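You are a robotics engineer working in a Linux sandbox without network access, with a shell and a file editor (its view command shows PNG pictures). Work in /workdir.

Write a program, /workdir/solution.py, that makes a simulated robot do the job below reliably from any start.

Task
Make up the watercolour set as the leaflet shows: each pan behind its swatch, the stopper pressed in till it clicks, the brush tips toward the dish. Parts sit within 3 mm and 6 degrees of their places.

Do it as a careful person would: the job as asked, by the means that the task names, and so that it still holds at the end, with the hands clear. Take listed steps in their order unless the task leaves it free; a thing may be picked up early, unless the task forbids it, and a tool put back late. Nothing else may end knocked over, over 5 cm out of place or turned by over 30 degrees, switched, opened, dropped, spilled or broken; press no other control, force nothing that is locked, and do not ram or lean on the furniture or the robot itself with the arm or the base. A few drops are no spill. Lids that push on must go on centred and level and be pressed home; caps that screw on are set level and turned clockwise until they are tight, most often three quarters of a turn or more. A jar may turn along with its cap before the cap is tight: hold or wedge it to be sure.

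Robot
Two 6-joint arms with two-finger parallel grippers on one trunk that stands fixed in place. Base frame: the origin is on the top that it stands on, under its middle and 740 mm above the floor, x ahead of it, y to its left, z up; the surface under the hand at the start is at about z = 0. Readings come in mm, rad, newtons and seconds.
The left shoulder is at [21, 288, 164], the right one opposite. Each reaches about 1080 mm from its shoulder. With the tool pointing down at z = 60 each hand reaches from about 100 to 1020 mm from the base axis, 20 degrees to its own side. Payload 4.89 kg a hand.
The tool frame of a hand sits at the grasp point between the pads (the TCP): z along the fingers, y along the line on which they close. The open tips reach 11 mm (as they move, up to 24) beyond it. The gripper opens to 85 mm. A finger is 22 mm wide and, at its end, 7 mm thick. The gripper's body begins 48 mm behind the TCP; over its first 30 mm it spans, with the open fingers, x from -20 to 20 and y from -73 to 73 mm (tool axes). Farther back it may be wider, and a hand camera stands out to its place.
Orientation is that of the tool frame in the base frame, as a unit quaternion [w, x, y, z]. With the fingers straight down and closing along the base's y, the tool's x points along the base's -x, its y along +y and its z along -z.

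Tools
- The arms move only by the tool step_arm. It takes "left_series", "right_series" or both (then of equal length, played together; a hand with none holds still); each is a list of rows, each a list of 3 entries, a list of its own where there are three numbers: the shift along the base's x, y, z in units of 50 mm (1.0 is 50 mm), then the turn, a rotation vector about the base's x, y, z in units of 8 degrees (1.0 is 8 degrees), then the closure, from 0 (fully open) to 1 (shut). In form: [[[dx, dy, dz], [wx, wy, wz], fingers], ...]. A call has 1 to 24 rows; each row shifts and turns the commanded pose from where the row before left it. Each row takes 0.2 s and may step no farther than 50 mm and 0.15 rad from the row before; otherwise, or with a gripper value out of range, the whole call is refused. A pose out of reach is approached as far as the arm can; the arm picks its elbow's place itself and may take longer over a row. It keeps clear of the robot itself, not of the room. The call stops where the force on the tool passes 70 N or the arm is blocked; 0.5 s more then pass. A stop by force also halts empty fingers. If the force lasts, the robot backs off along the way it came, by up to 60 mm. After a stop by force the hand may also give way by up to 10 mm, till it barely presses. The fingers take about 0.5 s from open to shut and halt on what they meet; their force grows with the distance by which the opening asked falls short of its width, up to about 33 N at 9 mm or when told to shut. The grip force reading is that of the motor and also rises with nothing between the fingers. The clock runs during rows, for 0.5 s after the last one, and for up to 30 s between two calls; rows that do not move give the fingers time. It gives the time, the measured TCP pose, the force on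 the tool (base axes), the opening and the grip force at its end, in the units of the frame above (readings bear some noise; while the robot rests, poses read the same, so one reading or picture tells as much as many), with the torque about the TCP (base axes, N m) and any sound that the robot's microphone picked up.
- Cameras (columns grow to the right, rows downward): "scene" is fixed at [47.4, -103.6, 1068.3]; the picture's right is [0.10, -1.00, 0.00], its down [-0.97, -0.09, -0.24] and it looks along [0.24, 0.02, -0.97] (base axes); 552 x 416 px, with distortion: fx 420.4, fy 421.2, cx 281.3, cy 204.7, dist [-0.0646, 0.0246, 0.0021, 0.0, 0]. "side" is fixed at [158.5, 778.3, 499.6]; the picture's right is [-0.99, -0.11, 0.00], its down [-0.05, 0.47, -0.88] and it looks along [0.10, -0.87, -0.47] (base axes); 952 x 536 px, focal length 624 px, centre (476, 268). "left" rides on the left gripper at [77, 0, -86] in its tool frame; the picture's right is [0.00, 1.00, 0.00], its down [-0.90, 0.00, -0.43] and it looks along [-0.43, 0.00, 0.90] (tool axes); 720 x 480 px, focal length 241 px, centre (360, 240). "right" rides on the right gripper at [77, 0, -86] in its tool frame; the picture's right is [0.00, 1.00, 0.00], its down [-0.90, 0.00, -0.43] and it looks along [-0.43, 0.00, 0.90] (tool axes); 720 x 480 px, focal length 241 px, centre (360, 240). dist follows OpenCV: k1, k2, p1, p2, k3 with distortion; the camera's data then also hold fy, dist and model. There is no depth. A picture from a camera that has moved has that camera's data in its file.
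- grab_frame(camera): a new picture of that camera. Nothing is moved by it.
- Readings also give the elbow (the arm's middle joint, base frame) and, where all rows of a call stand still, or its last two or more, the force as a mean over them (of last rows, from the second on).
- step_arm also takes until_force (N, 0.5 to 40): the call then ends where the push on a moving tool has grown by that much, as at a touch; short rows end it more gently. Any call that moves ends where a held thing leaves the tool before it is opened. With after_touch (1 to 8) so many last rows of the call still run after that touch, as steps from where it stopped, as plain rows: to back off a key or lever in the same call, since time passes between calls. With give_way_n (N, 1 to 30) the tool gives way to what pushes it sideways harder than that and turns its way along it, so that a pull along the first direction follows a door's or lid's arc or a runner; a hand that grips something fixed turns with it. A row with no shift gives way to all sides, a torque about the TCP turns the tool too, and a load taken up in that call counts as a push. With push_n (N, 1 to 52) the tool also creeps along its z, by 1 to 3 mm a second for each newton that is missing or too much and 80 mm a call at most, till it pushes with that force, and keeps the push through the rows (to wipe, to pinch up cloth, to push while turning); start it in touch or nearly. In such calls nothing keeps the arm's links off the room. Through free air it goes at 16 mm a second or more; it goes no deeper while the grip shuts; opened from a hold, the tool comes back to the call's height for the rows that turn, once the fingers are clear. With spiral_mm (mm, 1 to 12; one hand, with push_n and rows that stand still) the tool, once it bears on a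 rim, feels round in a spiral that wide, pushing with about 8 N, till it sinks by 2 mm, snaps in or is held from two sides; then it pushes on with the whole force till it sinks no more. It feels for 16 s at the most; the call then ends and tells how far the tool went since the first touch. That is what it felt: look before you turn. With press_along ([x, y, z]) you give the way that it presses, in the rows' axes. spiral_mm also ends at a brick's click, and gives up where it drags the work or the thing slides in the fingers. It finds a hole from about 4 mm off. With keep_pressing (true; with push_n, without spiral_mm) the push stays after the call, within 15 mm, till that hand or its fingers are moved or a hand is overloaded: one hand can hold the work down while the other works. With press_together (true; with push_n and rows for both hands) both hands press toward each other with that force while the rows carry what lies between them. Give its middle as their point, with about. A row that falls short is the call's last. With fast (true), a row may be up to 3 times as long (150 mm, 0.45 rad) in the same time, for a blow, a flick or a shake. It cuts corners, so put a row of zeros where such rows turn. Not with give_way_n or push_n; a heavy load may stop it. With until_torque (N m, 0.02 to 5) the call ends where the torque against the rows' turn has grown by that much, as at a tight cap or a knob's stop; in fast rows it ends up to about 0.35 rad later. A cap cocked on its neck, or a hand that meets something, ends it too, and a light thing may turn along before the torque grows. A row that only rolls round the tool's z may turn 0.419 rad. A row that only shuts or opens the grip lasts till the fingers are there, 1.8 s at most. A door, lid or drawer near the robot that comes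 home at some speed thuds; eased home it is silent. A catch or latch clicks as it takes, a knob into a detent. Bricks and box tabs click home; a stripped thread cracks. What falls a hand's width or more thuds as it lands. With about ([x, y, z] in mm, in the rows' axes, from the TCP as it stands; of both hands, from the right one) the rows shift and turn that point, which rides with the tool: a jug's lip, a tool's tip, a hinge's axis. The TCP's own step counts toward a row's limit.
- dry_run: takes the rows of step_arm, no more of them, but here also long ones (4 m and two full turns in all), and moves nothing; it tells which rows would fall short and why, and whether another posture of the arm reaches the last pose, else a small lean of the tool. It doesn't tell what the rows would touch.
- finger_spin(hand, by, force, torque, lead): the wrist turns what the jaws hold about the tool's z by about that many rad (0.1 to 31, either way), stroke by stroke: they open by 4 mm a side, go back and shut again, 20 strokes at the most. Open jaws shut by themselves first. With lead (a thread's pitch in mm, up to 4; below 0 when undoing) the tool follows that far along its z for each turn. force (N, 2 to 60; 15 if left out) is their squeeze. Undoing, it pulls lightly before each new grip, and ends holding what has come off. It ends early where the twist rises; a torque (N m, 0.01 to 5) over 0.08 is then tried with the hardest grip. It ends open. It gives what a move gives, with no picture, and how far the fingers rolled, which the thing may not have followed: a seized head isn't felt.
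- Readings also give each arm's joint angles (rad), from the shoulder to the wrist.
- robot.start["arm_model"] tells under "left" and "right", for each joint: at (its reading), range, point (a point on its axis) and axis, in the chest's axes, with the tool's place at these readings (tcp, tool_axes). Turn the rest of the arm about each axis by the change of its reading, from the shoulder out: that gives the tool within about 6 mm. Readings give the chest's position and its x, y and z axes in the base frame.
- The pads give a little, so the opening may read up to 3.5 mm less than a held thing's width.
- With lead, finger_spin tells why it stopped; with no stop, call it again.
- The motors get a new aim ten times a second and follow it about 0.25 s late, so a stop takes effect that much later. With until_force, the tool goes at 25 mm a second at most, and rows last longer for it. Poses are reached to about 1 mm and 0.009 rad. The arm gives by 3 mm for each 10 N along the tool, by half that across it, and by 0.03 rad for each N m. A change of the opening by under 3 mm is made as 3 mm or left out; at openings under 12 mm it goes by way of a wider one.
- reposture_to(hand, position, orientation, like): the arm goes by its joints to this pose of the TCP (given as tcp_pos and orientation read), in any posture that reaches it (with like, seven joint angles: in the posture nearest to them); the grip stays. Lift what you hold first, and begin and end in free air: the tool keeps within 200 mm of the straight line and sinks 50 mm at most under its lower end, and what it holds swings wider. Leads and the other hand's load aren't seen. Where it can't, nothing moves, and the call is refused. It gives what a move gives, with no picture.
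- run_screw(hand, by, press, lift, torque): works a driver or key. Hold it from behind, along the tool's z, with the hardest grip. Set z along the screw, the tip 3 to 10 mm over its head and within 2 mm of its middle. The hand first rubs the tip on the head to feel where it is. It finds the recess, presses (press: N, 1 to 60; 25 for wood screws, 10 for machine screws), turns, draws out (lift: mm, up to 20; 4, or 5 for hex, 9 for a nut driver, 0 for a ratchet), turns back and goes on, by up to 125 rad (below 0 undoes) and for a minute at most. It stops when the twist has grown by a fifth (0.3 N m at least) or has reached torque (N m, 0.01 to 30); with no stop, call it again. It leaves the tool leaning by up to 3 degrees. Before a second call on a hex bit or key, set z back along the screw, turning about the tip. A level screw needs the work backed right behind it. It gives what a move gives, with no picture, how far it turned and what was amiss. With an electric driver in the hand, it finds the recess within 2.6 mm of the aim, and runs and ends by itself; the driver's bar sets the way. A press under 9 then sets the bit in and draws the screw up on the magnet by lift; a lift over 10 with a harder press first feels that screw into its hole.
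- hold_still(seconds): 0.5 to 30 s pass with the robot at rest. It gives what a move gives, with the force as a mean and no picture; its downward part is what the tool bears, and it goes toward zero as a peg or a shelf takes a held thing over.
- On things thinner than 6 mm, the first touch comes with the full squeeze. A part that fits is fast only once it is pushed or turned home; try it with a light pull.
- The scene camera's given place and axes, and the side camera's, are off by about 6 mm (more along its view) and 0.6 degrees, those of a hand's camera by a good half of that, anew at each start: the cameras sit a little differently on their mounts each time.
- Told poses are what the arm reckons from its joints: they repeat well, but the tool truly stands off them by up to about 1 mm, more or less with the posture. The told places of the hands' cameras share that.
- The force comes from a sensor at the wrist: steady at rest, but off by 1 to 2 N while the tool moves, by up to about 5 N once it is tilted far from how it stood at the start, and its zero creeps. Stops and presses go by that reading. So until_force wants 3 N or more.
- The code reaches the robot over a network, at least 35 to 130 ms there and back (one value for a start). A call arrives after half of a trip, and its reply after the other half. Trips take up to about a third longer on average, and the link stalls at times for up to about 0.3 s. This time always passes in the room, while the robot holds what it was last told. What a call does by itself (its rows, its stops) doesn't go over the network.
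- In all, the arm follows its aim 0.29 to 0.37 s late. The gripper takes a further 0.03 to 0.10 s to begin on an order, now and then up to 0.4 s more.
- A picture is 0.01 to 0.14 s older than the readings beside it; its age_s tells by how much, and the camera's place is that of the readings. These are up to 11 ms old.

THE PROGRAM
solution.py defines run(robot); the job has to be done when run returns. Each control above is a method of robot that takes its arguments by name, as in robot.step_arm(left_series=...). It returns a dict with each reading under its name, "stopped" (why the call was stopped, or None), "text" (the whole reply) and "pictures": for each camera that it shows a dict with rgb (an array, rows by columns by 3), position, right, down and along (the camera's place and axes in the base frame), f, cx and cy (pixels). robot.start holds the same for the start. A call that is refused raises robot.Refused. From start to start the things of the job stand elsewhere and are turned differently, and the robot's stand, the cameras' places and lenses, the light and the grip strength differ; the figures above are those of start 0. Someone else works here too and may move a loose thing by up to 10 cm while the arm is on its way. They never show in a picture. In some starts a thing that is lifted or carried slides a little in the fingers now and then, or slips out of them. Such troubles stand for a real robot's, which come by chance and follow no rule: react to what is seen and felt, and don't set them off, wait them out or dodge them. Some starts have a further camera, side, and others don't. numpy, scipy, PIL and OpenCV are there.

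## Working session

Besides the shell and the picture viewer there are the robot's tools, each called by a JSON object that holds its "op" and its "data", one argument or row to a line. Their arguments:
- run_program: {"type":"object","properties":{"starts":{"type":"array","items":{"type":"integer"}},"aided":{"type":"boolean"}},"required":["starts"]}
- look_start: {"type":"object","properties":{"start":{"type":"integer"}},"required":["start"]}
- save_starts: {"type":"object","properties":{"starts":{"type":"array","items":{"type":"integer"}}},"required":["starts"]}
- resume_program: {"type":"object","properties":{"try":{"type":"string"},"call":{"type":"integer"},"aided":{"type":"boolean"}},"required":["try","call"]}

Start 0 reads:
t: 0.0
left_tcp_pos: [543.9, 136.9, 308.1]
left_orientation: [0.0, 0.0, 1.0, 0.0]
left_contact_force: [0.0, 0.0, 0.0]
left_moment: [0.0, 0.0, 0.0]
left_opening: 85.2
left_grip_force: 0.1
left_joint angles: [0.288, 0.127, 0.0, 1.534, 1.662, 1.571, 0.288]
left_elbow: [110.1, 398.0, 585.9]
right_tcp_pos: [513.0, -226.5, 288.6]
right_orientation: [0.0, 0.0, 1.0, 0.001]
right_contact_force: [0.0, 0.0, 0.0]
right_moment: [0.0, 0.0, 0.0]
right_opening: 85.2
right_grip_force: 0.1
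right_joint angles: [0.127, -0.031, 0.0, 1.752, 1.719, 1.569, 0.127]
right_elbow: [46.1, -414.9, 588.9]
chest position: [0.0, 0.1, 163.8]
chest axes: [[1.0, 0.0, 0.0], [0.0, 1.0, 0.0], [0.0, 0.0, 1.0]]
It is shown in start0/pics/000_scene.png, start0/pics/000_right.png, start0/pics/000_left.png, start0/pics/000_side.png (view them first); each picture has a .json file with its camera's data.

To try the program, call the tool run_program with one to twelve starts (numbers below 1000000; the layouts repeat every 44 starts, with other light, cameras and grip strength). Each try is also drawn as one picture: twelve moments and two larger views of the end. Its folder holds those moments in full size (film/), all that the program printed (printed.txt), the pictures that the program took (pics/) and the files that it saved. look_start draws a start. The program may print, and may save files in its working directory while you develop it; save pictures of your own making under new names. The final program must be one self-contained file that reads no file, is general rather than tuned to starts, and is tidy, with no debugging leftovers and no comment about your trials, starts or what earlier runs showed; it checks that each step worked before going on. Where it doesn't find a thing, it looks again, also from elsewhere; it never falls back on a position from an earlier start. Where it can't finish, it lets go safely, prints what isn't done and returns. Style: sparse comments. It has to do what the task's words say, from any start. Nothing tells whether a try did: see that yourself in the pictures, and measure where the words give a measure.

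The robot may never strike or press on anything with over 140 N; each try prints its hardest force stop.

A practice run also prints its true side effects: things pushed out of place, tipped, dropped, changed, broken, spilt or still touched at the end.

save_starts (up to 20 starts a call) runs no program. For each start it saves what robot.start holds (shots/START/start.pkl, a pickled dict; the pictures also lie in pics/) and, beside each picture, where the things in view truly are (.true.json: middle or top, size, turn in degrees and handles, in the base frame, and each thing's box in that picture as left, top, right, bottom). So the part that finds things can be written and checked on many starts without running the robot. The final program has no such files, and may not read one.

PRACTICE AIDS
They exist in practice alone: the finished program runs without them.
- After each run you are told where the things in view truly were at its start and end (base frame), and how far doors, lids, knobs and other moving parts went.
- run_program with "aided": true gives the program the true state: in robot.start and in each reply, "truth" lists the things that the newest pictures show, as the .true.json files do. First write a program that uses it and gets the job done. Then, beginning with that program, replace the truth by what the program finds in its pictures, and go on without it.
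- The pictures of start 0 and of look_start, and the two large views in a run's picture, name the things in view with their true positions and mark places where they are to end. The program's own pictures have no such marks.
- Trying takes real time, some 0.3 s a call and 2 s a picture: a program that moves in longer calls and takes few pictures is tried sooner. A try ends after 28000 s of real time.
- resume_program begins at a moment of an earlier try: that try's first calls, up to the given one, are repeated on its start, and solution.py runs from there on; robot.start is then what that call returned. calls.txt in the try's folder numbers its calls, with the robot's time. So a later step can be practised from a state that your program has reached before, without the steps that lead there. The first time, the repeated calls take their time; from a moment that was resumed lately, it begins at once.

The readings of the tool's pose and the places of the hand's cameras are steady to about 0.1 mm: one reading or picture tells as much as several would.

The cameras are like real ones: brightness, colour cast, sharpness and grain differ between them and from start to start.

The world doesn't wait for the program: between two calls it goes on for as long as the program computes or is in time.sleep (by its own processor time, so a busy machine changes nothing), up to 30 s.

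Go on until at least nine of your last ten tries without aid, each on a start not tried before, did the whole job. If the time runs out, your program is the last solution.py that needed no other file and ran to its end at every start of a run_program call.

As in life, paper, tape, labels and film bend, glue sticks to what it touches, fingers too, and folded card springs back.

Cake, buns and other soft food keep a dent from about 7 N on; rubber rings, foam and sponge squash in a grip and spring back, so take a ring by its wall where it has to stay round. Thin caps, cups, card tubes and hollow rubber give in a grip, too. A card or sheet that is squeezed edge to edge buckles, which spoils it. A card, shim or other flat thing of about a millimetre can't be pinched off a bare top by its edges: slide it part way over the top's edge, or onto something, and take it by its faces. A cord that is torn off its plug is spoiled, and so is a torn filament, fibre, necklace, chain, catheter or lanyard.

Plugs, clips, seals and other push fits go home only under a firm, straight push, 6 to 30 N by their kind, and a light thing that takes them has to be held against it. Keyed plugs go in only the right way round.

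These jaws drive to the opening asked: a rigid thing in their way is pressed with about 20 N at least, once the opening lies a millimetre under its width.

```bash
cd /workdir; ls -laR . | head -50; nproc; free -g; python3 -c "import cv2, numpy, scipy; print(cv2.__version__, numpy.__version__, scipy.__version__)"; python3 --version
```

```text
.:
total 16
drwxr-xr-x  4 agent agent 4096 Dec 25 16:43 .
drwxr-xr-x 22 root  root  4096 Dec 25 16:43 ..
drwxr-xr-x  2 agent agent 4096 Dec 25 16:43 pics
drwxr-xr-x  3 agent agent 4096 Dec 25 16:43 start0

./pics:
total 8
drwxr-xr-x 2 agent agent 4096 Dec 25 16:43 .
drwxr-xr-x 4 agent agent 4096 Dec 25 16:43 ..

./start0:
total 12
drwxr-xr-x 3 agent agent 4096 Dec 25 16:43 .
drwxr-xr-x 4 agent agent 4096 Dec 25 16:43 ..
drwxr-xr-x 2 agent agent 4096 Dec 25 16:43 pics

./start0/pics:
total 2140
drwxr-xr-x 2 agent agent   4096 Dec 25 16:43 .
drwxr-xr-x 3 agent agent   4096 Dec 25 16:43 ..
-rw-r--r-- 1 agent agent    193 Jan  1  1970 000_left.json
-rw-r--r-- 1 agent agent 575933 Jan  1  1970 000_left.png
-rw-r--r-- 1 agent agent    193 Jan  1  1970 000_right.json
-rw-r--r-- 1 agent agent 422663 Jan  1  1970 000_right.png
-rw-r--r-- 1 agent agent    270 Jan  1  1970 000_scene.json
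-rw-r--r-- 1 agent agent 370078 Jan  1  1970 000_scene.png
-rw-r--r-- 1 agent agent    191 Jan  1  1970 000_side.json
-rw-r--r-- 1 agent agent 789196 Jan  1  1970 000_side.png
2
               total        used        free      shared  buff/cache   available
Mem:               3           0           3           0           0           3
Swap:              0           0           0
4.12.0 2.3.5 1.16.1
Python 3.13.15
```

View /workdir/start0/pics/000_scene.png

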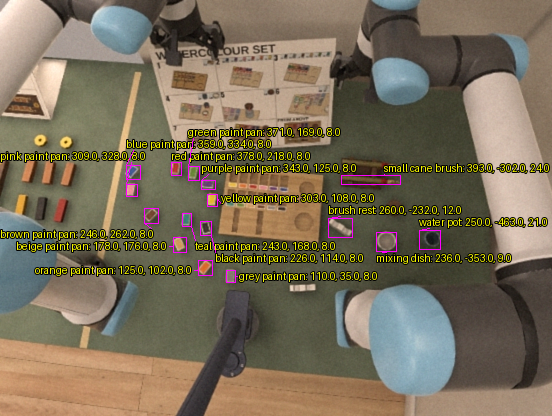

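View /workdir/start0/pics/000_right.png

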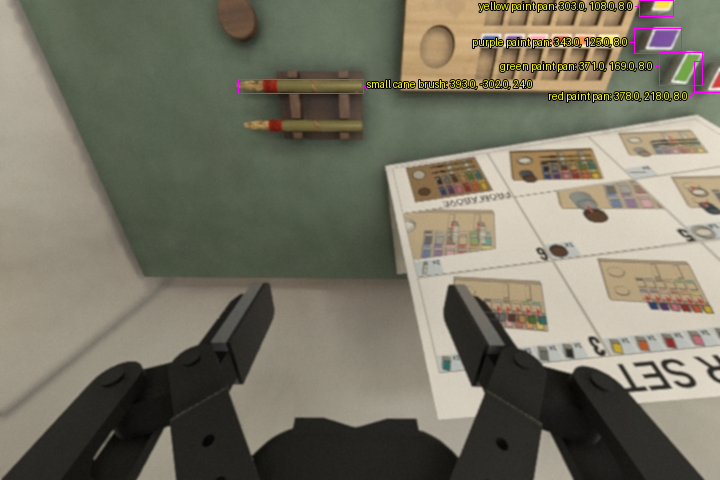

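View /workdir/start0/pics/000_left.png

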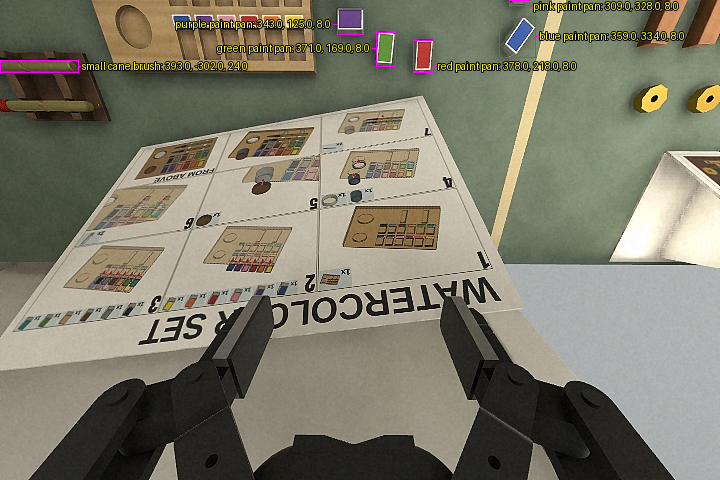

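View /workdir/start0/pics/000_side.png

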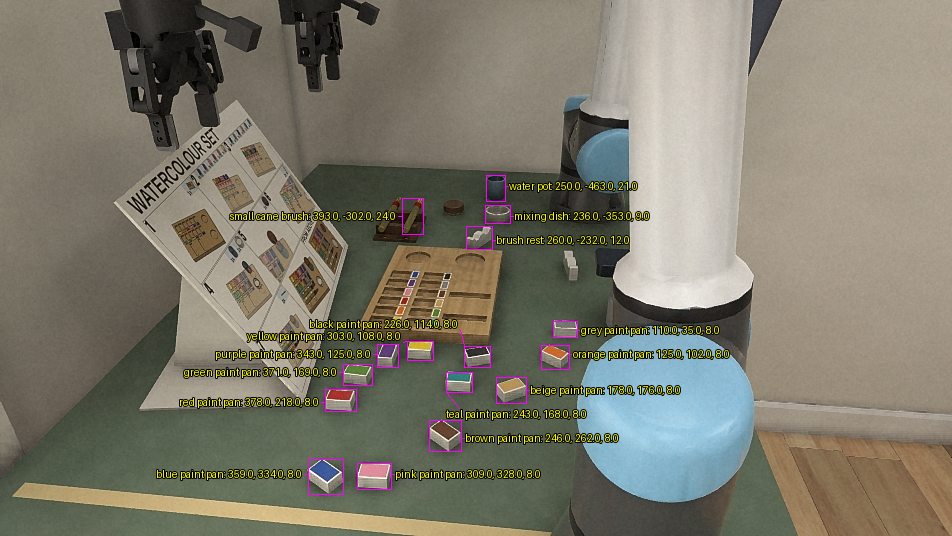

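{"op": "save_starts", "data": {
  "starts": [0,1,2,3,4,5,6,7,8,9,10,11,12,13,14,15,16,17,18,19]
}}

```text
shots/0: start.pkl, pics/000_scene.true.json, pics/000_right.true.json, pics/000_left.true.json, pics/000_side.true.json
shots/1: start.pkl, pics/000_scene.true.json, pics/000_right.true.json, pics/000_left.true.json, pics/000_side.true.json
shots/2: start.pkl, pics/000_scene.true.json, pics/000_right.true.json, pics/000_left.true.json, pics/000_side.true.json
shots/3: start.pkl, pics/000_scene.true.json, pics/000_right.true.json, pics/000_left.true.json, pics/000_side.true.json
shots/4: start.pkl, pics/000_scene.true.json, pics/000_right.true.json, pics/000_left.true.json, pics/000_side.true.json
shots/5: start.pkl, pics/000_scene.true.json, pics/000_right.true.json, pics/000_left.true.json, pics/000_side.true.json
shots/6: start.pkl, pics/000_scene.true.json, pics/000_right.true.json, pics/000_left.true.json, pics/000_side.true.json
shots/7: start.pkl, pics/000_scene.true.json, pics/000_right.true.json, pics/000_left.true.json, pics/000_side.true.json
shots/8: start.pkl, pics/000_scene.true.json, pics/000_right.true.json, pics/000_left.true.json, pics/000_side.true.json
shots/9: start.pkl, pics/000_scene.true.json, pics/000_right.true.json, pics/000_left.true.json, pics/000_side.true.json
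shots/10: start.pkl, pics/000_scene.true.json, pics/000_right.true.json, pics/000_left.true.json, pics/000_side.true.json
shots/11: start.pkl, pics/000_scene.true.json, pics/000_right.true.json, pics/000_left.true.json, pics/000_side.true.json
shots/12: start.pkl, pics/000_scene.true.json, pics/000_right.true.json, pics/000_left.true.json, pics/000_side.true.json
shots/13: start.pkl, pics/000_scene.true.json, pics/000_right.true.json, pics/000_left.true.json, pics/000_side.true.json
shots/14: start.pkl, pics/000_scene.true.json, pics/000_right.true.json, pics/000_left.true.json, pics/000_side.true.json
shots/15: start.pkl, pics/000_scene.true.json, pics/000_right.true.json, pics/000_left.true.json, pics/000_side.true.json
shots/16: start.pkl, pics/000_scene.true.json, pics/000_right.true.json, pics/000_left.true.json, pics/000_side.true.json
shots/17: start.pkl, pics/000_scene.true.json, pics/000_right.true.json, pics/000_left.true.json, pics/000_side.true.json
shots/18: start.pkl, pics/000_scene.true.json, pics/000_right.true.json, pics/000_left.true.json, pics/000_side.true.json
shots/19: start.pkl, pics/000_scene.true.json, pics/000_right.true.json, pics/000_left.true.json, pics/000_side.true.json
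```

```bash
cd /workdir; cat start0/pics/*.json; ls -R shots | head -40
```

```text
{"position": [467.8, 137.2, 394.5], "right": [-0.0018, 1.0, -0.0012], "down": [0.9024, 0.002, 0.4308], "along": [0.4308, -0.0004, -0.9024], "f": 241.3, "cx": 360.0, "cy": 240.0, "age_s": 0.039}{"position": [436.5, -226.1, 374.5], "right": [-0.0008, 1.0, 0.0002], "down": [0.9025, 0.0007, 0.4307], "along": [0.4307, 0.0005, -0.9025], "f": 241.3, "cx": 360.0, "cy": 240.0, "age_s": 0.026}{"position": [47.4, -103.6, 1068.3], "right": [0.0958, -0.9954, 0.0], "down": [-0.9666, -0.093, -0.2388], "along": [0.2377, 0.0229, -0.9711], "f": 420.4, "cx": 281.3, "cy": 204.7, "fy": 421.2, "dist": [-0.0646, 0.0246, 0.0021, 0.0, 0], "model": "radial", "age_s": 0.069}{"position": [158.5, 778.3, 499.6], "right": [-0.9939, -0.11, 0.0], "down": [-0.0522, 0.472, -0.88], "along": [0.0968, -0.8747, -0.4749], "f": 624.1, "cx": 476.0, "cy": 268.0, "age_s": 0.117}shots:
0
1
10
11
12
13
14
15
16
17
18
19
2
3
4
5
6
7
8
9

shots/0:
pics
start.pkl

shots/0/pics:
000_left.json
000_left.png
000_left.true.json
000_right.json
000_right.png
000_right.true.json
000_scene.json
000_scene.png
000_scene.true.json
000_side.json
000_side.png
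000_side.true.json
```

```bash
cd /workdir; cat shots/0/pics/000_scene.true.json; echo; cat shots/0/pics/000_side.true.json; echo; python3 -c "
import pickle
d=pickle.load(open('shots/0/start.pkl','rb'))
for k,v in d.items():
    if k=='pictures':
        for c,p in v.items(): print(c,{a:(b if a!='rgb' else b.shape) for a,b in p.items()})
    else: print(k,repr(v))
"
```

```text
{"time_s": 0.0, "things": [{"name": "yellow paint pan", "centre": [303.0, 108.0, 8.0], "size": [20.0, 31.0, 15.0], "yaw": -90.0, "tilt": 0, "foot_top_z": [0.0, 15.0], "box": [207, 194, 217, 206]}, {"name": "orange paint pan", "centre": [125.0, 102.0, 8.0], "size": [20.0, 31.0, 15.0], "yaw": -122.0, "tilt": 0, "foot_top_z": [0.0, 15.0], "box": [198, 260, 212, 275]}, {"name": "red paint pan", "centre": [378.0, 218.0, 8.0], "size": [20.0, 31.0, 15.0], "yaw": -89.0, "tilt": 0, "foot_top_z": [0.0, 15.0], "box": [171, 162, 181, 175]}, {"name": "pink paint pan", "centre": [309.0, 328.0, 8.0], "size": [20.0, 31.0, 15.0], "yaw": -88.0, "tilt": 0, "foot_top_z": [0.0, 15.0], "box": [126, 184, 137, 196]}, {"name": "purple paint pan", "centre": [343.0, 125.0, 8.0], "size": [20.0, 31.0, 15.0], "yaw": -180.0, "tilt": 0, "foot_top_z": [0.0, 15.0], "box": [201, 180, 215, 189]}, {"name": "blue paint pan", "centre": [359.0, 334.0, 8.0], "size": [20.0, 31.0, 15.0], "yaw": -121.0, "tilt": 0, "foot_top_z": [0.0, 15.0], "box": [126, 165, 140, 179]}, {"name": "teal paint pan", "centre": [243.0, 168.0, 8.0], "size": [20.0, 31.0, 15.0], "yaw": -89.0, "tilt": 0, "foot_top_z": [0.0, 15.0], "box": [182, 213, 191, 226]}, {"name": "green paint pan", "centre": [371.0, 169.0, 8.0], "size": [20.0, 31.0, 15.0], "yaw": -94.0, "tilt": 0, "foot_top_z": [0.0, 15.0], "box": [188, 166, 199, 180]}, {"name": "beige paint pan", "centre":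 [178.0, 176.0, 8.0], "size": [20.0, 31.0, 15.0], "yaw": -57.0, "tilt": 0, "foot_top_z": [0.0, 15.0], "box": [173, 237, 186, 252]}, {"name": "brown paint pan", "centre": [246.0, 262.0, 8.0], "size": [20.0, 31.0, 15.0], "yaw": -127.0, "tilt": 0, "foot_top_z": [0.0, 15.0], "box": [144, 208, 158, 223]}, {"name": "grey paint pan", "centre": [110.0, 35.0, 8.0], "size": [20.0, 31.0, 15.0], "yaw": -86.0, "tilt": 0, "foot_top_z": [0.0, 15.0], "box": [226, 270, 235, 282]}, {"name": "black paint pan", "centre": [226.0, 114.0, 8.0], "size": [20.0, 31.0, 15.0], "yaw": -68.0, "tilt": 0, "foot_top_z": [0.0, 15.0], "box": [200, 221, 211, 235]}, {"name": "mixing dish", "centre": [236.0, -353.0, 9.0], "size": [48.0, 48.0, 18.0], "yaw": -178.0, "tilt": 0, "foot_top_z": [0.0, 18.0], "box": [376, 232, 396, 251]}, {"name": "water pot", "centre": [250.0, -463.0, 21.0], "size": [40.0, 40.0, 42.0], "yaw": 8.0, "tilt": 0, "foot_top_z": [0.0, 42.0], "box": [419, 230, 440, 249]}, {"name": "brush rest", "centre": [260.0, -232.0, 12.0], "size": [14.0, 62.0, 24.0], "yaw": -28.0, "tilt": 0, "foot_top_z": [0.0, 24.0], "box": [328, 218, 352, 237]}, {"name": "small cane brush", "centre": [393.0, -302.0, 24.0], "size": [154.0, 14.0, 14.0], "yaw": -90.0, "tilt": 4, "foot_top_z": [16.0, 31.0], "box": [341, 175, 400, 184]}]}
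{"time_s": 0.0, "things": [{"name": "yellow paint pan", "centre": [303.0, 108.0, 8.0], "size": [20.0, 31.0, 15.0], "yaw": -90.0, "tilt": 0, "foot_top_z": [0.0, 15.0], "box": [407, 341, 433, 360]}, {"name": "orange paint pan", "centre": [125.0, 102.0, 8.0], "size": [20.0, 31.0, 15.0], "yaw": -122.0, "tilt": 0, "foot_top_z": [0.0, 15.0], "box": [541, 345, 569, 369]}, {"name": "red paint pan", "centre": [378.0, 218.0, 8.0], "size": [20.0, 31.0, 15.0], "yaw": -89.0, "tilt": 0, "foot_top_z": [0.0, 15.0], "box": [325, 389, 356, 411]}, {"name": "pink paint pan", "centre": [309.0, 328.0, 8.0], "size": [20.0, 31.0, 15.0], "yaw": -88.0, "tilt": 0, "foot_top_z": [0.0, 15.0], "box": [357, 463, 391, 489]}, {"name": "purple paint pan", "centre": [343.0, 125.0, 8.0], "size": [20.0, 31.0, 15.0], "yaw": -180.0, "tilt": 0, "foot_top_z": [0.0, 15.0], "box": [377, 344, 398, 367]}, {"name": "blue paint pan", "centre": [359.0, 334.0, 8.0], "size": [20.0, 31.0, 15.0], "yaw": -121.0, "tilt": 0, "foot_top_z": [0.0, 15.0], "box": [308, 459, 343, 494]}, {"name": "teal paint pan", "centre": [243.0, 168.0, 8.0], "size": [20.0, 31.0, 15.0], "yaw": -89.0, "tilt": 0, "foot_top_z": [0.0, 15.0], "box": [446, 372, 472, 392]}, {"name": "green paint pan", "centre": [371.0, 169.0, 8.0], "size": [20.0, 31.0, 15.0], "yaw": -94.0, "tilt": 0, "foot_top_z": [0.0, 15.0], "box": [343, 364, 372, 385]}, {"name": "beige paint pan", "centre": [178.0, 176.0, 8.0], "size": [20.0, 31.0, 15.0], "yaw": -57.0, "tilt": 0, "foot_top_z": [0.0, 15.0], "box": [496, 377, 526, 403]}, {"name": "brown paint pan", "centre": [246.0, 262.0, 8.0], "size": [20.0, 31.0, 15.0], "yaw": -127.0, "tilt": 0, "foot_top_z": [0.0, 15.0], "box": [429, 420, 461, 451]}, {"name": "grey paint pan", "centre": [110.0, 35.0, 8.0], "size": [20.0, 31.0, 15.0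], "yaw": -86.0, "tilt": 0, "foot_top_z": [0.0, 15.0], "box": [553, 321, 577, 337]}, {"name": "black paint pan", "centre": [226.0, 114.0, 8.0], "size": [20.0, 31.0, 15.0], "yaw": -68.0, "tilt": 0, "foot_top_z": [0.0, 15.0], "box": [464, 346, 490, 367]}, {"name": "mixing dish", "centre": [236.0, -353.0, 9.0], "size": [48.0, 48.0, 18.0], "yaw": -178.0, "tilt": 0, "foot_top_z": [0.0, 18.0], "box": [485, 205, 510, 223]}, {"name": "water pot", "centre": [250.0, -463.0, 21.0], "size": [40.0, 40.0, 42.0], "yaw": 8.0, "tilt": 0, "foot_top_z": [0.0, 42.0], "box": [486, 175, 505, 201]}, {"name": "brush rest", "centre": [260.0, -232.0, 12.0], "size": [14.0, 62.0, 24.0], "yaw": -28.0, "tilt": 0, "foot_top_z": [0.0, 24.0], "box": [466, 226, 492, 249]}, {"name": "small cane brush", "centre": [393.0, -302.0, 24.0], "size": [154.0, 14.0, 14.0], "yaw": -90.0, "tilt": 4, "foot_top_z": [16.0, 31.0], "box": [402, 198, 423, 234]}]}
stopped None
text 't: 0.0\nleft_tcp_pos: [543.9, 136.9, 308.1]\nleft_orientation: [0.0, 0.0, 1.0, 0.0]\nleft_contact_force: [0.0, 0.0, 0.0]\nleft_moment: [0.0, 0.0, 0.0]\nleft_opening: 85.2\nleft_grip_force: 0.1\nleft_joint angles: [0.288, 0.127, 0.0, 1.534, 1.662, 1.571, 0.288]\nleft_elbow: [110.1, 398.0, 585.9]\nright_tcp_pos: [513.0, -226.5, 288.6]\nright_orientation: [0.0, 0.0, 1.0, 0.001]\nright_contact_force: [0.0, 0.0, 0.0]\nright_moment: [0.0, 0.0, 0.0]\nright_opening: 85.2\nright_grip_force: 0.1\nright_joint angles: [0.127, -0.031, 0.0, 1.752, 1.719, 1.569, 0.127]\nright_elbow: [46.1, -414.9, 588.9]\nchest position: [0.0, 0.1, 163.8]\nchest axes: [[1.0, 0.0, 0.0], [0.0, 1.0, 0.0], [0.0, 0.0, 1.0]]'
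t 0.0
left_tcp_pos [543.9, 136.9, 308.1]
left_orientation [0.0, 0.0, 1.0, 0.0]
left_contact_force [0.0, 0.0, 0.0]
left_moment [0.0, 0.0, 0.0]
left_opening 85.2
left_grip_force 0.1
left_joint angles [0.288, 0.127, 0.0, 1.534, 1.662, 1.571, 0.288]
left_elbow [110.1, 398.0, 585.9]
right_tcp_pos [513.0, -226.5, 288.6]
right_orientation [0.0, 0.0, 1.0, 0.001]
right_contact_force [0.0, 0.0, 0.0]
right_moment [0.0, 0.0, 0.0]
right_opening 85.2
right_grip_force 0.1
right_joint angles [0.127, -0.031, 0.0, 1.752, 1.719, 1.569, 0.127]
right_elbow [46.1, -414.9, 588.9]
chest position [0.0, 0.1, 163.8]
chest axes [[1.0, 0.0, 0.0], [0.0, 1.0, 0.0], [0.0, 0.0, 1.0]]
scene {'position': array([  47.4, -103.6, 1068.3]), 'right': array([ 0.0958, -0.9954,  0.    ]), 'down': array([-0.9666, -0.093 , -0.2388]), 'along': array([ 0.2377,  0.0229, -0.9711]), 'f': 420.4, 'cx': 281.3, 'cy': 204.7, 'fy': 421.2, 'dist': array([-0.0646,  0.0246,  0.0021,  0.    ,  0.    ]), 'model': 'radial', 'age_s': 0.069, 'rgb': (416, 552, 3)}
right {'position': array([ 436.5, -226.1,  374.5]), 'right': array([-8.e-04,  1.e+00,  2.e-04]), 'down': array([9.025e-01, 7.000e-04, 4.307e-01]), 'along': array([ 4.307e-01,  5.000e-04, -9.025e-01]), 'f': 241.3, 'cx': 360.0, 'cy': 240.0, 'age_s': 0.026, 'rgb': (480, 720, 3)}
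left {'position': array([467.8, 137.2, 394.5]), 'right': array([-0.0018,  1.    , -0.0012]), 'down': array([0.9024, 0.002 , 0.4308]), 'along': array([ 4.308e-01, -4.000e-04, -9.024e-01]), 'f': 241.3, 'cx': 360.0, 'cy': 240.0, 'age_s': 0.039, 'rgb': (480, 720, 3)}
side {'position': array([158.5, 778.3, 499.6]), 'right': array([-0.9939, -0.11  ,  0.    ]), 'down': array([-0.0522,  0.472 , -0.88  ]), 'along': array([ 0.0968, -0.8747, -0.4749]), 'f': 624.1, 'cx': 476.0, 'cy': 268.0, 'age_s': 0.117, 'rgb': (536, 952, 3)}
arm_model {'left': {'at': [0.28763, 0.12758, 0.0, 1.53362, 1.66086, 1.57027, 0.2878], 'range': [[-2.96706, 2.96706], [-1.65806, 1.95477], [0.0, 0.0], [0.03491, 2.86234], [-1.15192, 4.76475], [-2.96706, 2.96706], [-3.05433, 3.05433]], 'point': [[60.0, 420.0, 0.0], [20.8, 287.7, 0.0], [20.8, 287.7, 0.0], [109.9, 397.9, 421.6], [484.2, 287.2, 386.2], [448.2, 165.4, 386.2], [544.0, 137.0, 286.1]], 'axis': [[0.0, 0.0, -1.0], [0.2837, 0.9589, 0.0], [0.0, 0.0, 0.0], [0.2837, 0.9589, 0.0], [-0.2837, -0.9589, 0.0], [0.9589, -0.2837, -0.0004], [0.0005, 0.0005, 1.0]], 'slides': [False, False, False, False, False, False, False], 'tcp': [543.9, 136.9, 144.1], 'tool_axes': [[-1.0, -0.0002, 0.0005], [-0.0002, 1.0, -0.0005], [-0.0005, -0.0005, -1.0]]}, 'right': {'at': [0.12758, -0.03211, 0.0, 1.75161, 1.71897, 1.56992, 0.12811], 'range': [[-2.96706, 2.96706], [-1.65806, 1.95477], [0.0, 0.0], [0.03491, 2.86234], [-1.15192, 4.76475], [-2.96706, 2.96706], [-3.05433, 3.05433]], 'point': [[60.0, -420.0, 0.0], [42.4, -283.1, 0.0], [42.4, -283.1, 0.0], [45.6, -414.8, 424.8], [430.1, -365.4, 366.7], [413.9, -239.5, 366.7], [513.1, -226.7, 266.7]], 'axis': [[0.0, 0.0, 1.0], [-0.1273, 0.9919, 0.0], [0.0, 0.0, 0.0], [-0.1273, 0.9919, 0.0], [0.1273, -0.9919, 0.0], [-0.9919, -0.1273, 0.0005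], [-0.0006, 0.0009, -1.0]], 'slides': [False, False, False, False, False, False, False], 'tcp': [513.0, -226.5, 124.6], 'tool_axes': [[-1.0, 0.0004, 0.0006], [0.0004, 1.0, 0.0009], [-0.0006, 0.0009, -1.0]]}}
```

{"op": "save_starts", "data": {
  "starts": [20,21,22,23,24,25,26,27,28,29,30,31]
}}

```text
shots/20: start.pkl, pics/000_scene.true.json, pics/000_right.true.json, pics/000_left.true.json, pics/000_side.true.json
shots/21: start.pkl, pics/000_scene.true.json, pics/000_right.true.json, pics/000_left.true.json, pics/000_side.true.json
shots/22: start.pkl, pics/000_scene.true.json, pics/000_right.true.json, pics/000_left.true.json, pics/000_side.true.json
shots/23: start.pkl, pics/000_scene.true.json, pics/000_right.true.json, pics/000_left.true.json, pics/000_side.true.json
shots/24: start.pkl, pics/000_scene.true.json, pics/000_right.true.json, pics/000_left.true.json, pics/000_side.true.json
shots/25: start.pkl, pics/000_scene.true.json, pics/000_right.true.json, pics/000_left.true.json, pics/000_side.true.json
shots/26: start.pkl, pics/000_scene.true.json, pics/000_right.true.json, pics/000_left.true.json, pics/000_side.true.json
shots/27: start.pkl, pics/000_scene.true.json, pics/000_right.true.json, pics/000_left.true.json, pics/000_side.true.json
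shots/28: start.pkl, pics/000_scene.true.json, pics/000_right.true.json, pics/000_left.true.json, pics/000_side.true.json
shots/29: start.pkl, pics/000_scene.true.json, pics/000_right.true.json, pics/000_left.true.json, pics/000_side.true.json
shots/30: start.pkl, pics/000_scene.true.json, pics/000_right.true.json, pics/000_left.true.json, pics/000_side.true.json
shots/31: start.pkl, pics/000_scene.true.json, pics/000_right.true.json, pics/000_left.true.json, pics/000_side.true.json
```

```bash
cd /workdir; mkdir -p v; cat > mont.py <<'E'
import cv2, numpy as np, sys
def mont(ims, cols):
    h=max(i.shape[0] for i in ims); w=max(i.shape[1] for i in ims)
    rows=(len(ims)+cols-1)//cols
    o=np.zeros((rows*h,cols*w,3),np.uint8)
    for k,i in enumerate(ims):
        if i.ndim==2: i=cv2.cvtColor(i,cv2.COLOR_GRAY2BGR)
        o[k//cols*h:k//cols*h+i.shape[0],k%cols*w:k%cols*w+i.shape[1]]=i
    return o
E
python3 -c "
from mont import *
for g in range(3):
    ims=[]
    for s in range(g*9,g*9+9):
        im=cv2.imread(f'shots/{s}/pics/000_scene.png'); cv2.putText(im,str(s),(5,25),0,0.8,(0,0,255),2); ims.append(im)
    cv2.imwrite(f'v/m{g}.png',mont(ims,3))
"
```

```text
(no output)
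```

View /workdir/v/m0.png

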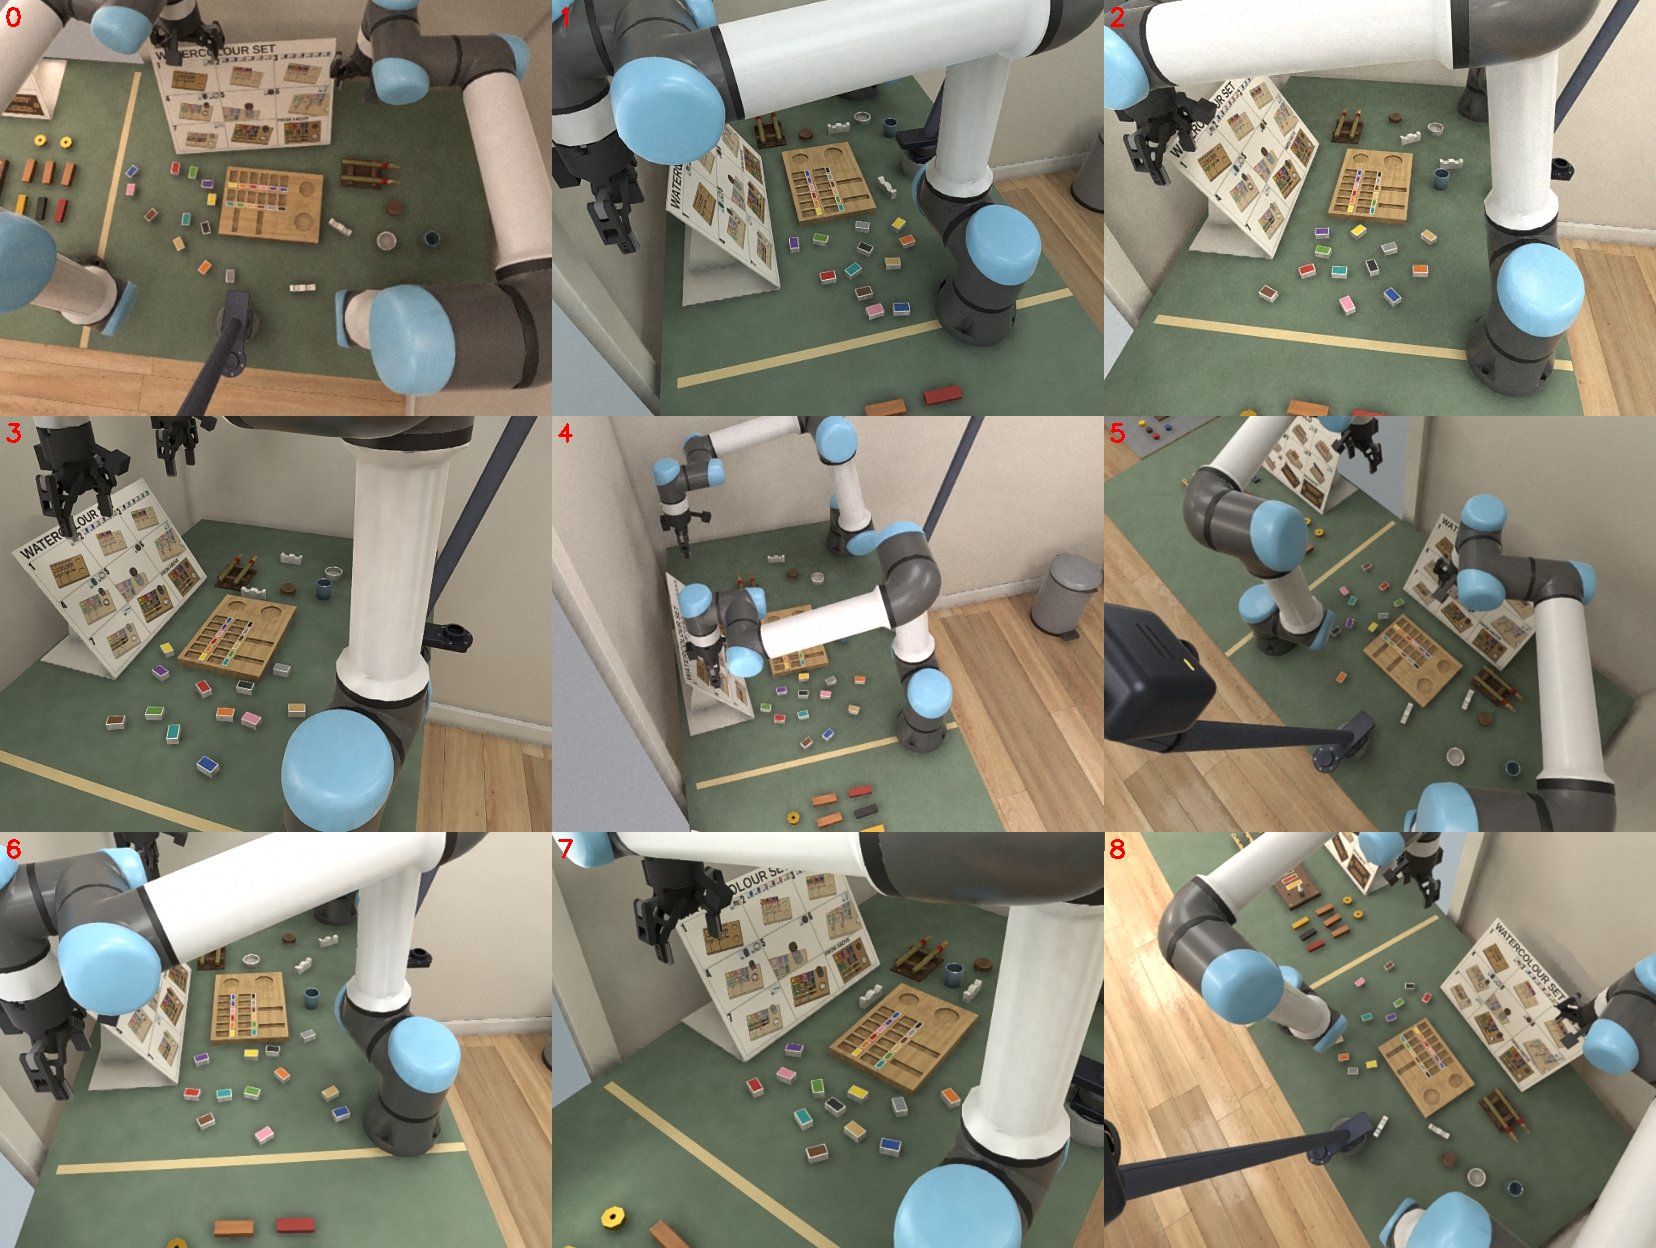

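```bash
cd /workdir; python3 -c "
import json,glob,pickle,numpy as np
from collections import defaultdict
A=defaultdict(list)
for s in range(32):
    T={}
    for f in glob.glob(f'shots/{s}/pics/*.true.json'):
        for t in json.load(open(f))['things']: T[t['name']]=t
    d=pickle.load(open(f'shots/{s}/start.pkl','rb'))
    print(s,len(T),list(d['pictures']),d['left_tcp_pos'],d['right_tcp_pos'],d['chest position'],d['pictures']['left']['f'],d['pictures']['right']['f'],d['arm_model']['left']['point'][0])
    for n,t in T.items(): A[n].append(t['centre']+t['size']+[t['yaw'],t['tilt']])
np.set_printoptions(suppress=True,linewidth=200)
for n,v in A.items():
    v=np.array(v); print(n,len(v),v.min(0),v.max(0))
"
```

```text
0 16 ['scene', 'right', 'left', 'side'] [543.9, 136.9, 308.1] [513.0, -226.5, 288.6] [0.0, 0.1, 163.8] 241.3 241.3 [60.0, 420.0, 0.0]
1 16 ['scene', 'right', 'left', 'side'] [593.3, 342.2, 315.4] [542.6, -142.3, 319.2] [0.1, 0.0, 164.1] 241.3 241.3 [60.0, 420.0, 0.0]
2 16 ['scene', 'right', 'left', 'side'] [644.5, 291.6, 272.6] [538.4, -158.9, 339.8] [0.0, 0.1, 163.9] 241.3 241.3 [60.0, 420.0, 0.0]
3 16 ['scene', 'right', 'left', 'side'] [532.7, 177.1, 328.9] [568.6, -195.4, 309.1] [0.0, 0.0, 164.2] 241.3 241.3 [60.0, 420.0, 0.0]
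4 16 ['scene', 'right', 'left', 'side'] [600.1, 233.5, 239.1] [634.3, -243.1, 274.6] [-0.1, -0.1, 164.1] 241.3 241.3 [60.0, 420.0, 0.0]
5 16 ['scene', 'right', 'left', 'side'] [544.4, 505.0, 342.3] [388.4, 10.4, 347.2] [-0.1, -0.1, 164.0] 241.3 241.3 [60.0, 420.0, 0.0]
6 16 ['scene', 'right', 'left', 'side'] [593.2, 471.7, 265.5] [558.5, -50.6, 296.7] [0.2, -0.0, 163.8] 241.3 241.3 [60.0, 420.0, 0.0]
7 16 ['scene', 'right', 'left', 'side'] [572.4, 292.6, 276.5] [522.5, -203.6, 282.2] [0.1, 0.1, 164.0] 241.3 241.3 [60.0, 420.0, 0.0]
8 16 ['scene', 'right', 'left', 'side'] [474.1, 387.1, 338.7] [546.0, -124.3, 337.2] [-0.1, 0.0, 164.0] 241.3 241.3 [60.0, 420.0, 0.0]
9 15 ['scene', 'right', 'left', 'side'] [597.3, 206.7, 337.3] [597.3, -405.0, 241.0] [0.0, 0.2, 164.0] 241.3 241.3 [60.0, 420.0, 0.0]
10 16 ['scene', 'right', 'left', 'side'] [531.3, 180.3, 319.6] [706.6, -379.7, 243.3] [-0.1, 0.0, 164.2] 241.3 241.3 [60.0, 420.0, 0.0]
11 16 ['scene', 'right', 'left', 'side'] [604.3, 244.0, 267.2] [595.6, -186.0, 294.4] [-0.1, 0.0, 163.9] 241.3 241.3 [60.0, 420.0, 0.0]
12 16 ['scene', 'right', 'left', 'side'] [585.0, 406.7, 274.5] [539.2, -155.1, 336.2] [0.3, -0.0, 163.8] 241.3 241.3 [60.0, 420.0, 0.0]
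13 16 ['scene', 'right', 'left', 'side'] [526.0, 321.5, 277.8] [544.9, -132.3, 287.8] [0.0, -0.2, 163.9] 241.3 241.3 [60.0, 420.0, 0.0]
14 16 ['scene', 'right', 'left', 'side'] [492.6, 269.6, 271.7] [570.3, -192.1, 289.2] [0.0, -0.1, 163.9] 241.3 241.3 [60.0, 420.0, 0.0]
15 16 ['scene', 'right', 'left', 'side'] [484.6, 459.6, 257.1] [474.4, -19.9, 273.8] [0.1, -0.1, 164.1] 241.3 241.3 [60.0, 420.0, 0.0]
16 16 ['scene', 'right', 'left', 'side'] [551.4, 101.6, 241.7] [500.5, -368.1, 309.5] [0.1, -0.1, 163.9] 241.3 241.3 [60.0, 420.0, 0.0]
17 16 ['scene', 'right', 'left', 'side'] [539.9, 152.0, 267.6] [564.5, -417.4, 286.2] [0.0, -0.1, 164.0] 241.3 241.3 [60.0, 420.0, 0.0]
18 16 ['scene', 'right', 'left', 'side'] [517.0, 398.3, 242.7] [554.9, -83.3, 319.1] [-0.0, -0.1, 164.1] 241.3 241.3 [60.0, 420.0, 0.0]
19 16 ['scene', 'right', 'left', 'side'] [515.7, 381.3, 290.0] [553.0, -94.4, 315.2] [0.0, -0.1, 164.0] 241.3 241.3 [60.0, 420.0, 0.0]
20 16 ['scene', 'right', 'left', 'side'] [550.7, 107.3, 291.5] [588.4, -436.9, 306.6] [-0.1, 0.0, 164.1] 241.3 241.3 [60.0, 420.0, 0.0]
21 16 ['scene', 'right', 'left', 'side'] [593.3, 284.5, 273.9] [560.0, -198.8, 346.6] [-0.1, 0.1, 164.0] 241.3 241.3 [60.0, 420.0, 0.0]
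22 16 ['scene', 'right', 'left', 'side'] [543.4, 140.0, 315.5] [521.5, -205.8, 267.9] [-0.2, 0.2, 164.2] 241.3 241.3 [60.0, 420.0, 0.0]
23 16 ['scene', 'right', 'left', 'side'] [600.0, 410.5, 255.2] [581.8, -152.7, 329.7] [0.2, -0.1, 163.9] 241.3 241.3 [60.0, 420.0, 0.0]
24 16 ['scene', 'right', 'left', 'side'] [568.8, 407.7, 326.0] [548.9, -116.9, 311.7] [0.1, -0.1, 163.8] 241.3 241.3 [60.0, 420.0, 0.0]
25 16 ['scene', 'right', 'left', 'side'] [517.0, 217.7, 243.1] [599.4, -363.5, 259.8] [-0.0, 0.0, 163.9] 241.3 241.3 [60.0, 420.0, 0.0]
26 16 ['scene', 'right', 'left', 'side'] [515.5, 221.3, 335.3] [517.1, -218.2, 240.3] [0.0, -0.1, 164.0] 241.3 241.3 [60.0, 420.0, 0.0]
27 16 ['scene', 'right', 'left', 'side'] [561.4, 234.1, 311.4] [511.1, -231.6, 343.9] [0.1, 0.3, 164.0] 241.3 241.3 [60.0, 420.0, 0.0]
28 16 ['scene', 'right', 'left', 'side'] [586.3, 230.2, 260.2] [522.0, -204.4, 311.9] [0.1, 0.0, 163.9] 241.3 241.3 [60.0, 420.0, 0.0]
29 16 ['scene', 'right', 'left', 'side'] [627.7, 329.0, 263.2] [534.0, -171.9, 346.4] [0.1, 0.1, 164.0] 241.3 241.3 [60.0, 420.0, 0.0]
30 16 ['scene', 'right', 'left', 'side'] [519.1, 319.5, 245.9] [539.5, -154.0, 293.4] [-0.1, 0.2, 163.9] 241.3 241.3 [60.0, 420.0, 0.0]
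31 16 ['scene', 'right', 'left', 'side'] [532.3, 178.0, 328.9] [594.5, -250.4, 293.8] [-0.1, 0.1, 163.8] 241.3 241.3 [60.0, 420.0, 0.0]
yellow paint pan 32 [ 130.    4.    8.   20.   31.   15. -130.    0.] [486. 233.   8.  20.  31.  15. 178.   0.]
orange paint pan 32 [  93.   28.    8.   20.   31.   15. -163.    0.] [292. 286.   8.  20.  31.  15.  68.   0.]
red paint pan 32 [ 316.   96.    8.   20.   31.   15. -129.    0.] [538. 337.   8.  20.  31.  15. 116.   0.]
pink paint pan 32 [ 168.  225.    8.   20.   31.   15. -178.    0.] [482. 434.   8.  20.  31.  15. 172.   0.]
purple paint pan 32 [ 250.   23.    8.   20.   31.   15. -180.    0.] [499. 278.   8.  20.  31.  15. 108.   0.]
blue paint pan 32 [ 124.  167.    8.   20.   31.   15. -156.    0.] [359. 399.   8.  20.  31.  15.  96.   0.]
teal paint pan 32 [ 184.   63.    8.   20.   31.   15. -115.    0.] [431. 360.   8.  20.  31.  15. 142.   0.]
green paint pan 32 [ 268.   87.    8.   20.   31.   15. -146.    0.] [489. 331.   8.  20.  31.  15. 178.   0.]
beige paint pan 32 [  81.  166.    8.   20.   31.   15. -136.    0.] [422. 358.   8.  20.  31.  15. 134.   0.]
brown paint pan 32 [ 246.  224.    8.   20.   31.   15. -170.    0.] [516. 412.   8.  20.  31.  15. 103.   0.]
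grey paint pan 31 [ 110.  -34.    8.   20.   31.   15. -174.    0.] [347. 228.   8.  20.  31.  15. 163.   0.]
black paint pan 32 [ 171.   94.    8.   20.   31.   15. -154.    0.] [481. 299.   8.  20.  31.  15. 105.   0.]
mixing dish 32 [  91. -399.    9.   48.   48.   18. -178.    0.] [ 384. -146.    9.   48.   48.   18.  175.    0.]
water pot 32 [  34. -481.   21.   40.   40.   42. -152.    0.] [559. 167.  21.  40.  40.  42. 160.   0.]
brush rest 32 [  16. -460.   12.   14.   62.   24. -164.    0.] [576. 109.  12.  14.  62.  24. 162.   0.]
small cane brush 32 [ 343. -352.   24.  154.   14.   14.  -90.    4.] [ 443. -202.   24.  154.   14.   14.  -90.    4.]
```

```bash
cd /workdir; python3 -c "
from mont import *
ims=[]
for s in [1,2,3,4,5,6]:
    im=cv2.imread(f'shots/{s}/pics/000_left.png'); im=cv2.rotate(im,cv2.ROTATE_180); cv2.putText(im,str(s),(5,25),0,0.8,(0,0,255),2); ims.append(im)
cv2.imwrite(f'v/m.png',mont(ims,2))
"
```

```text
(no output)
```

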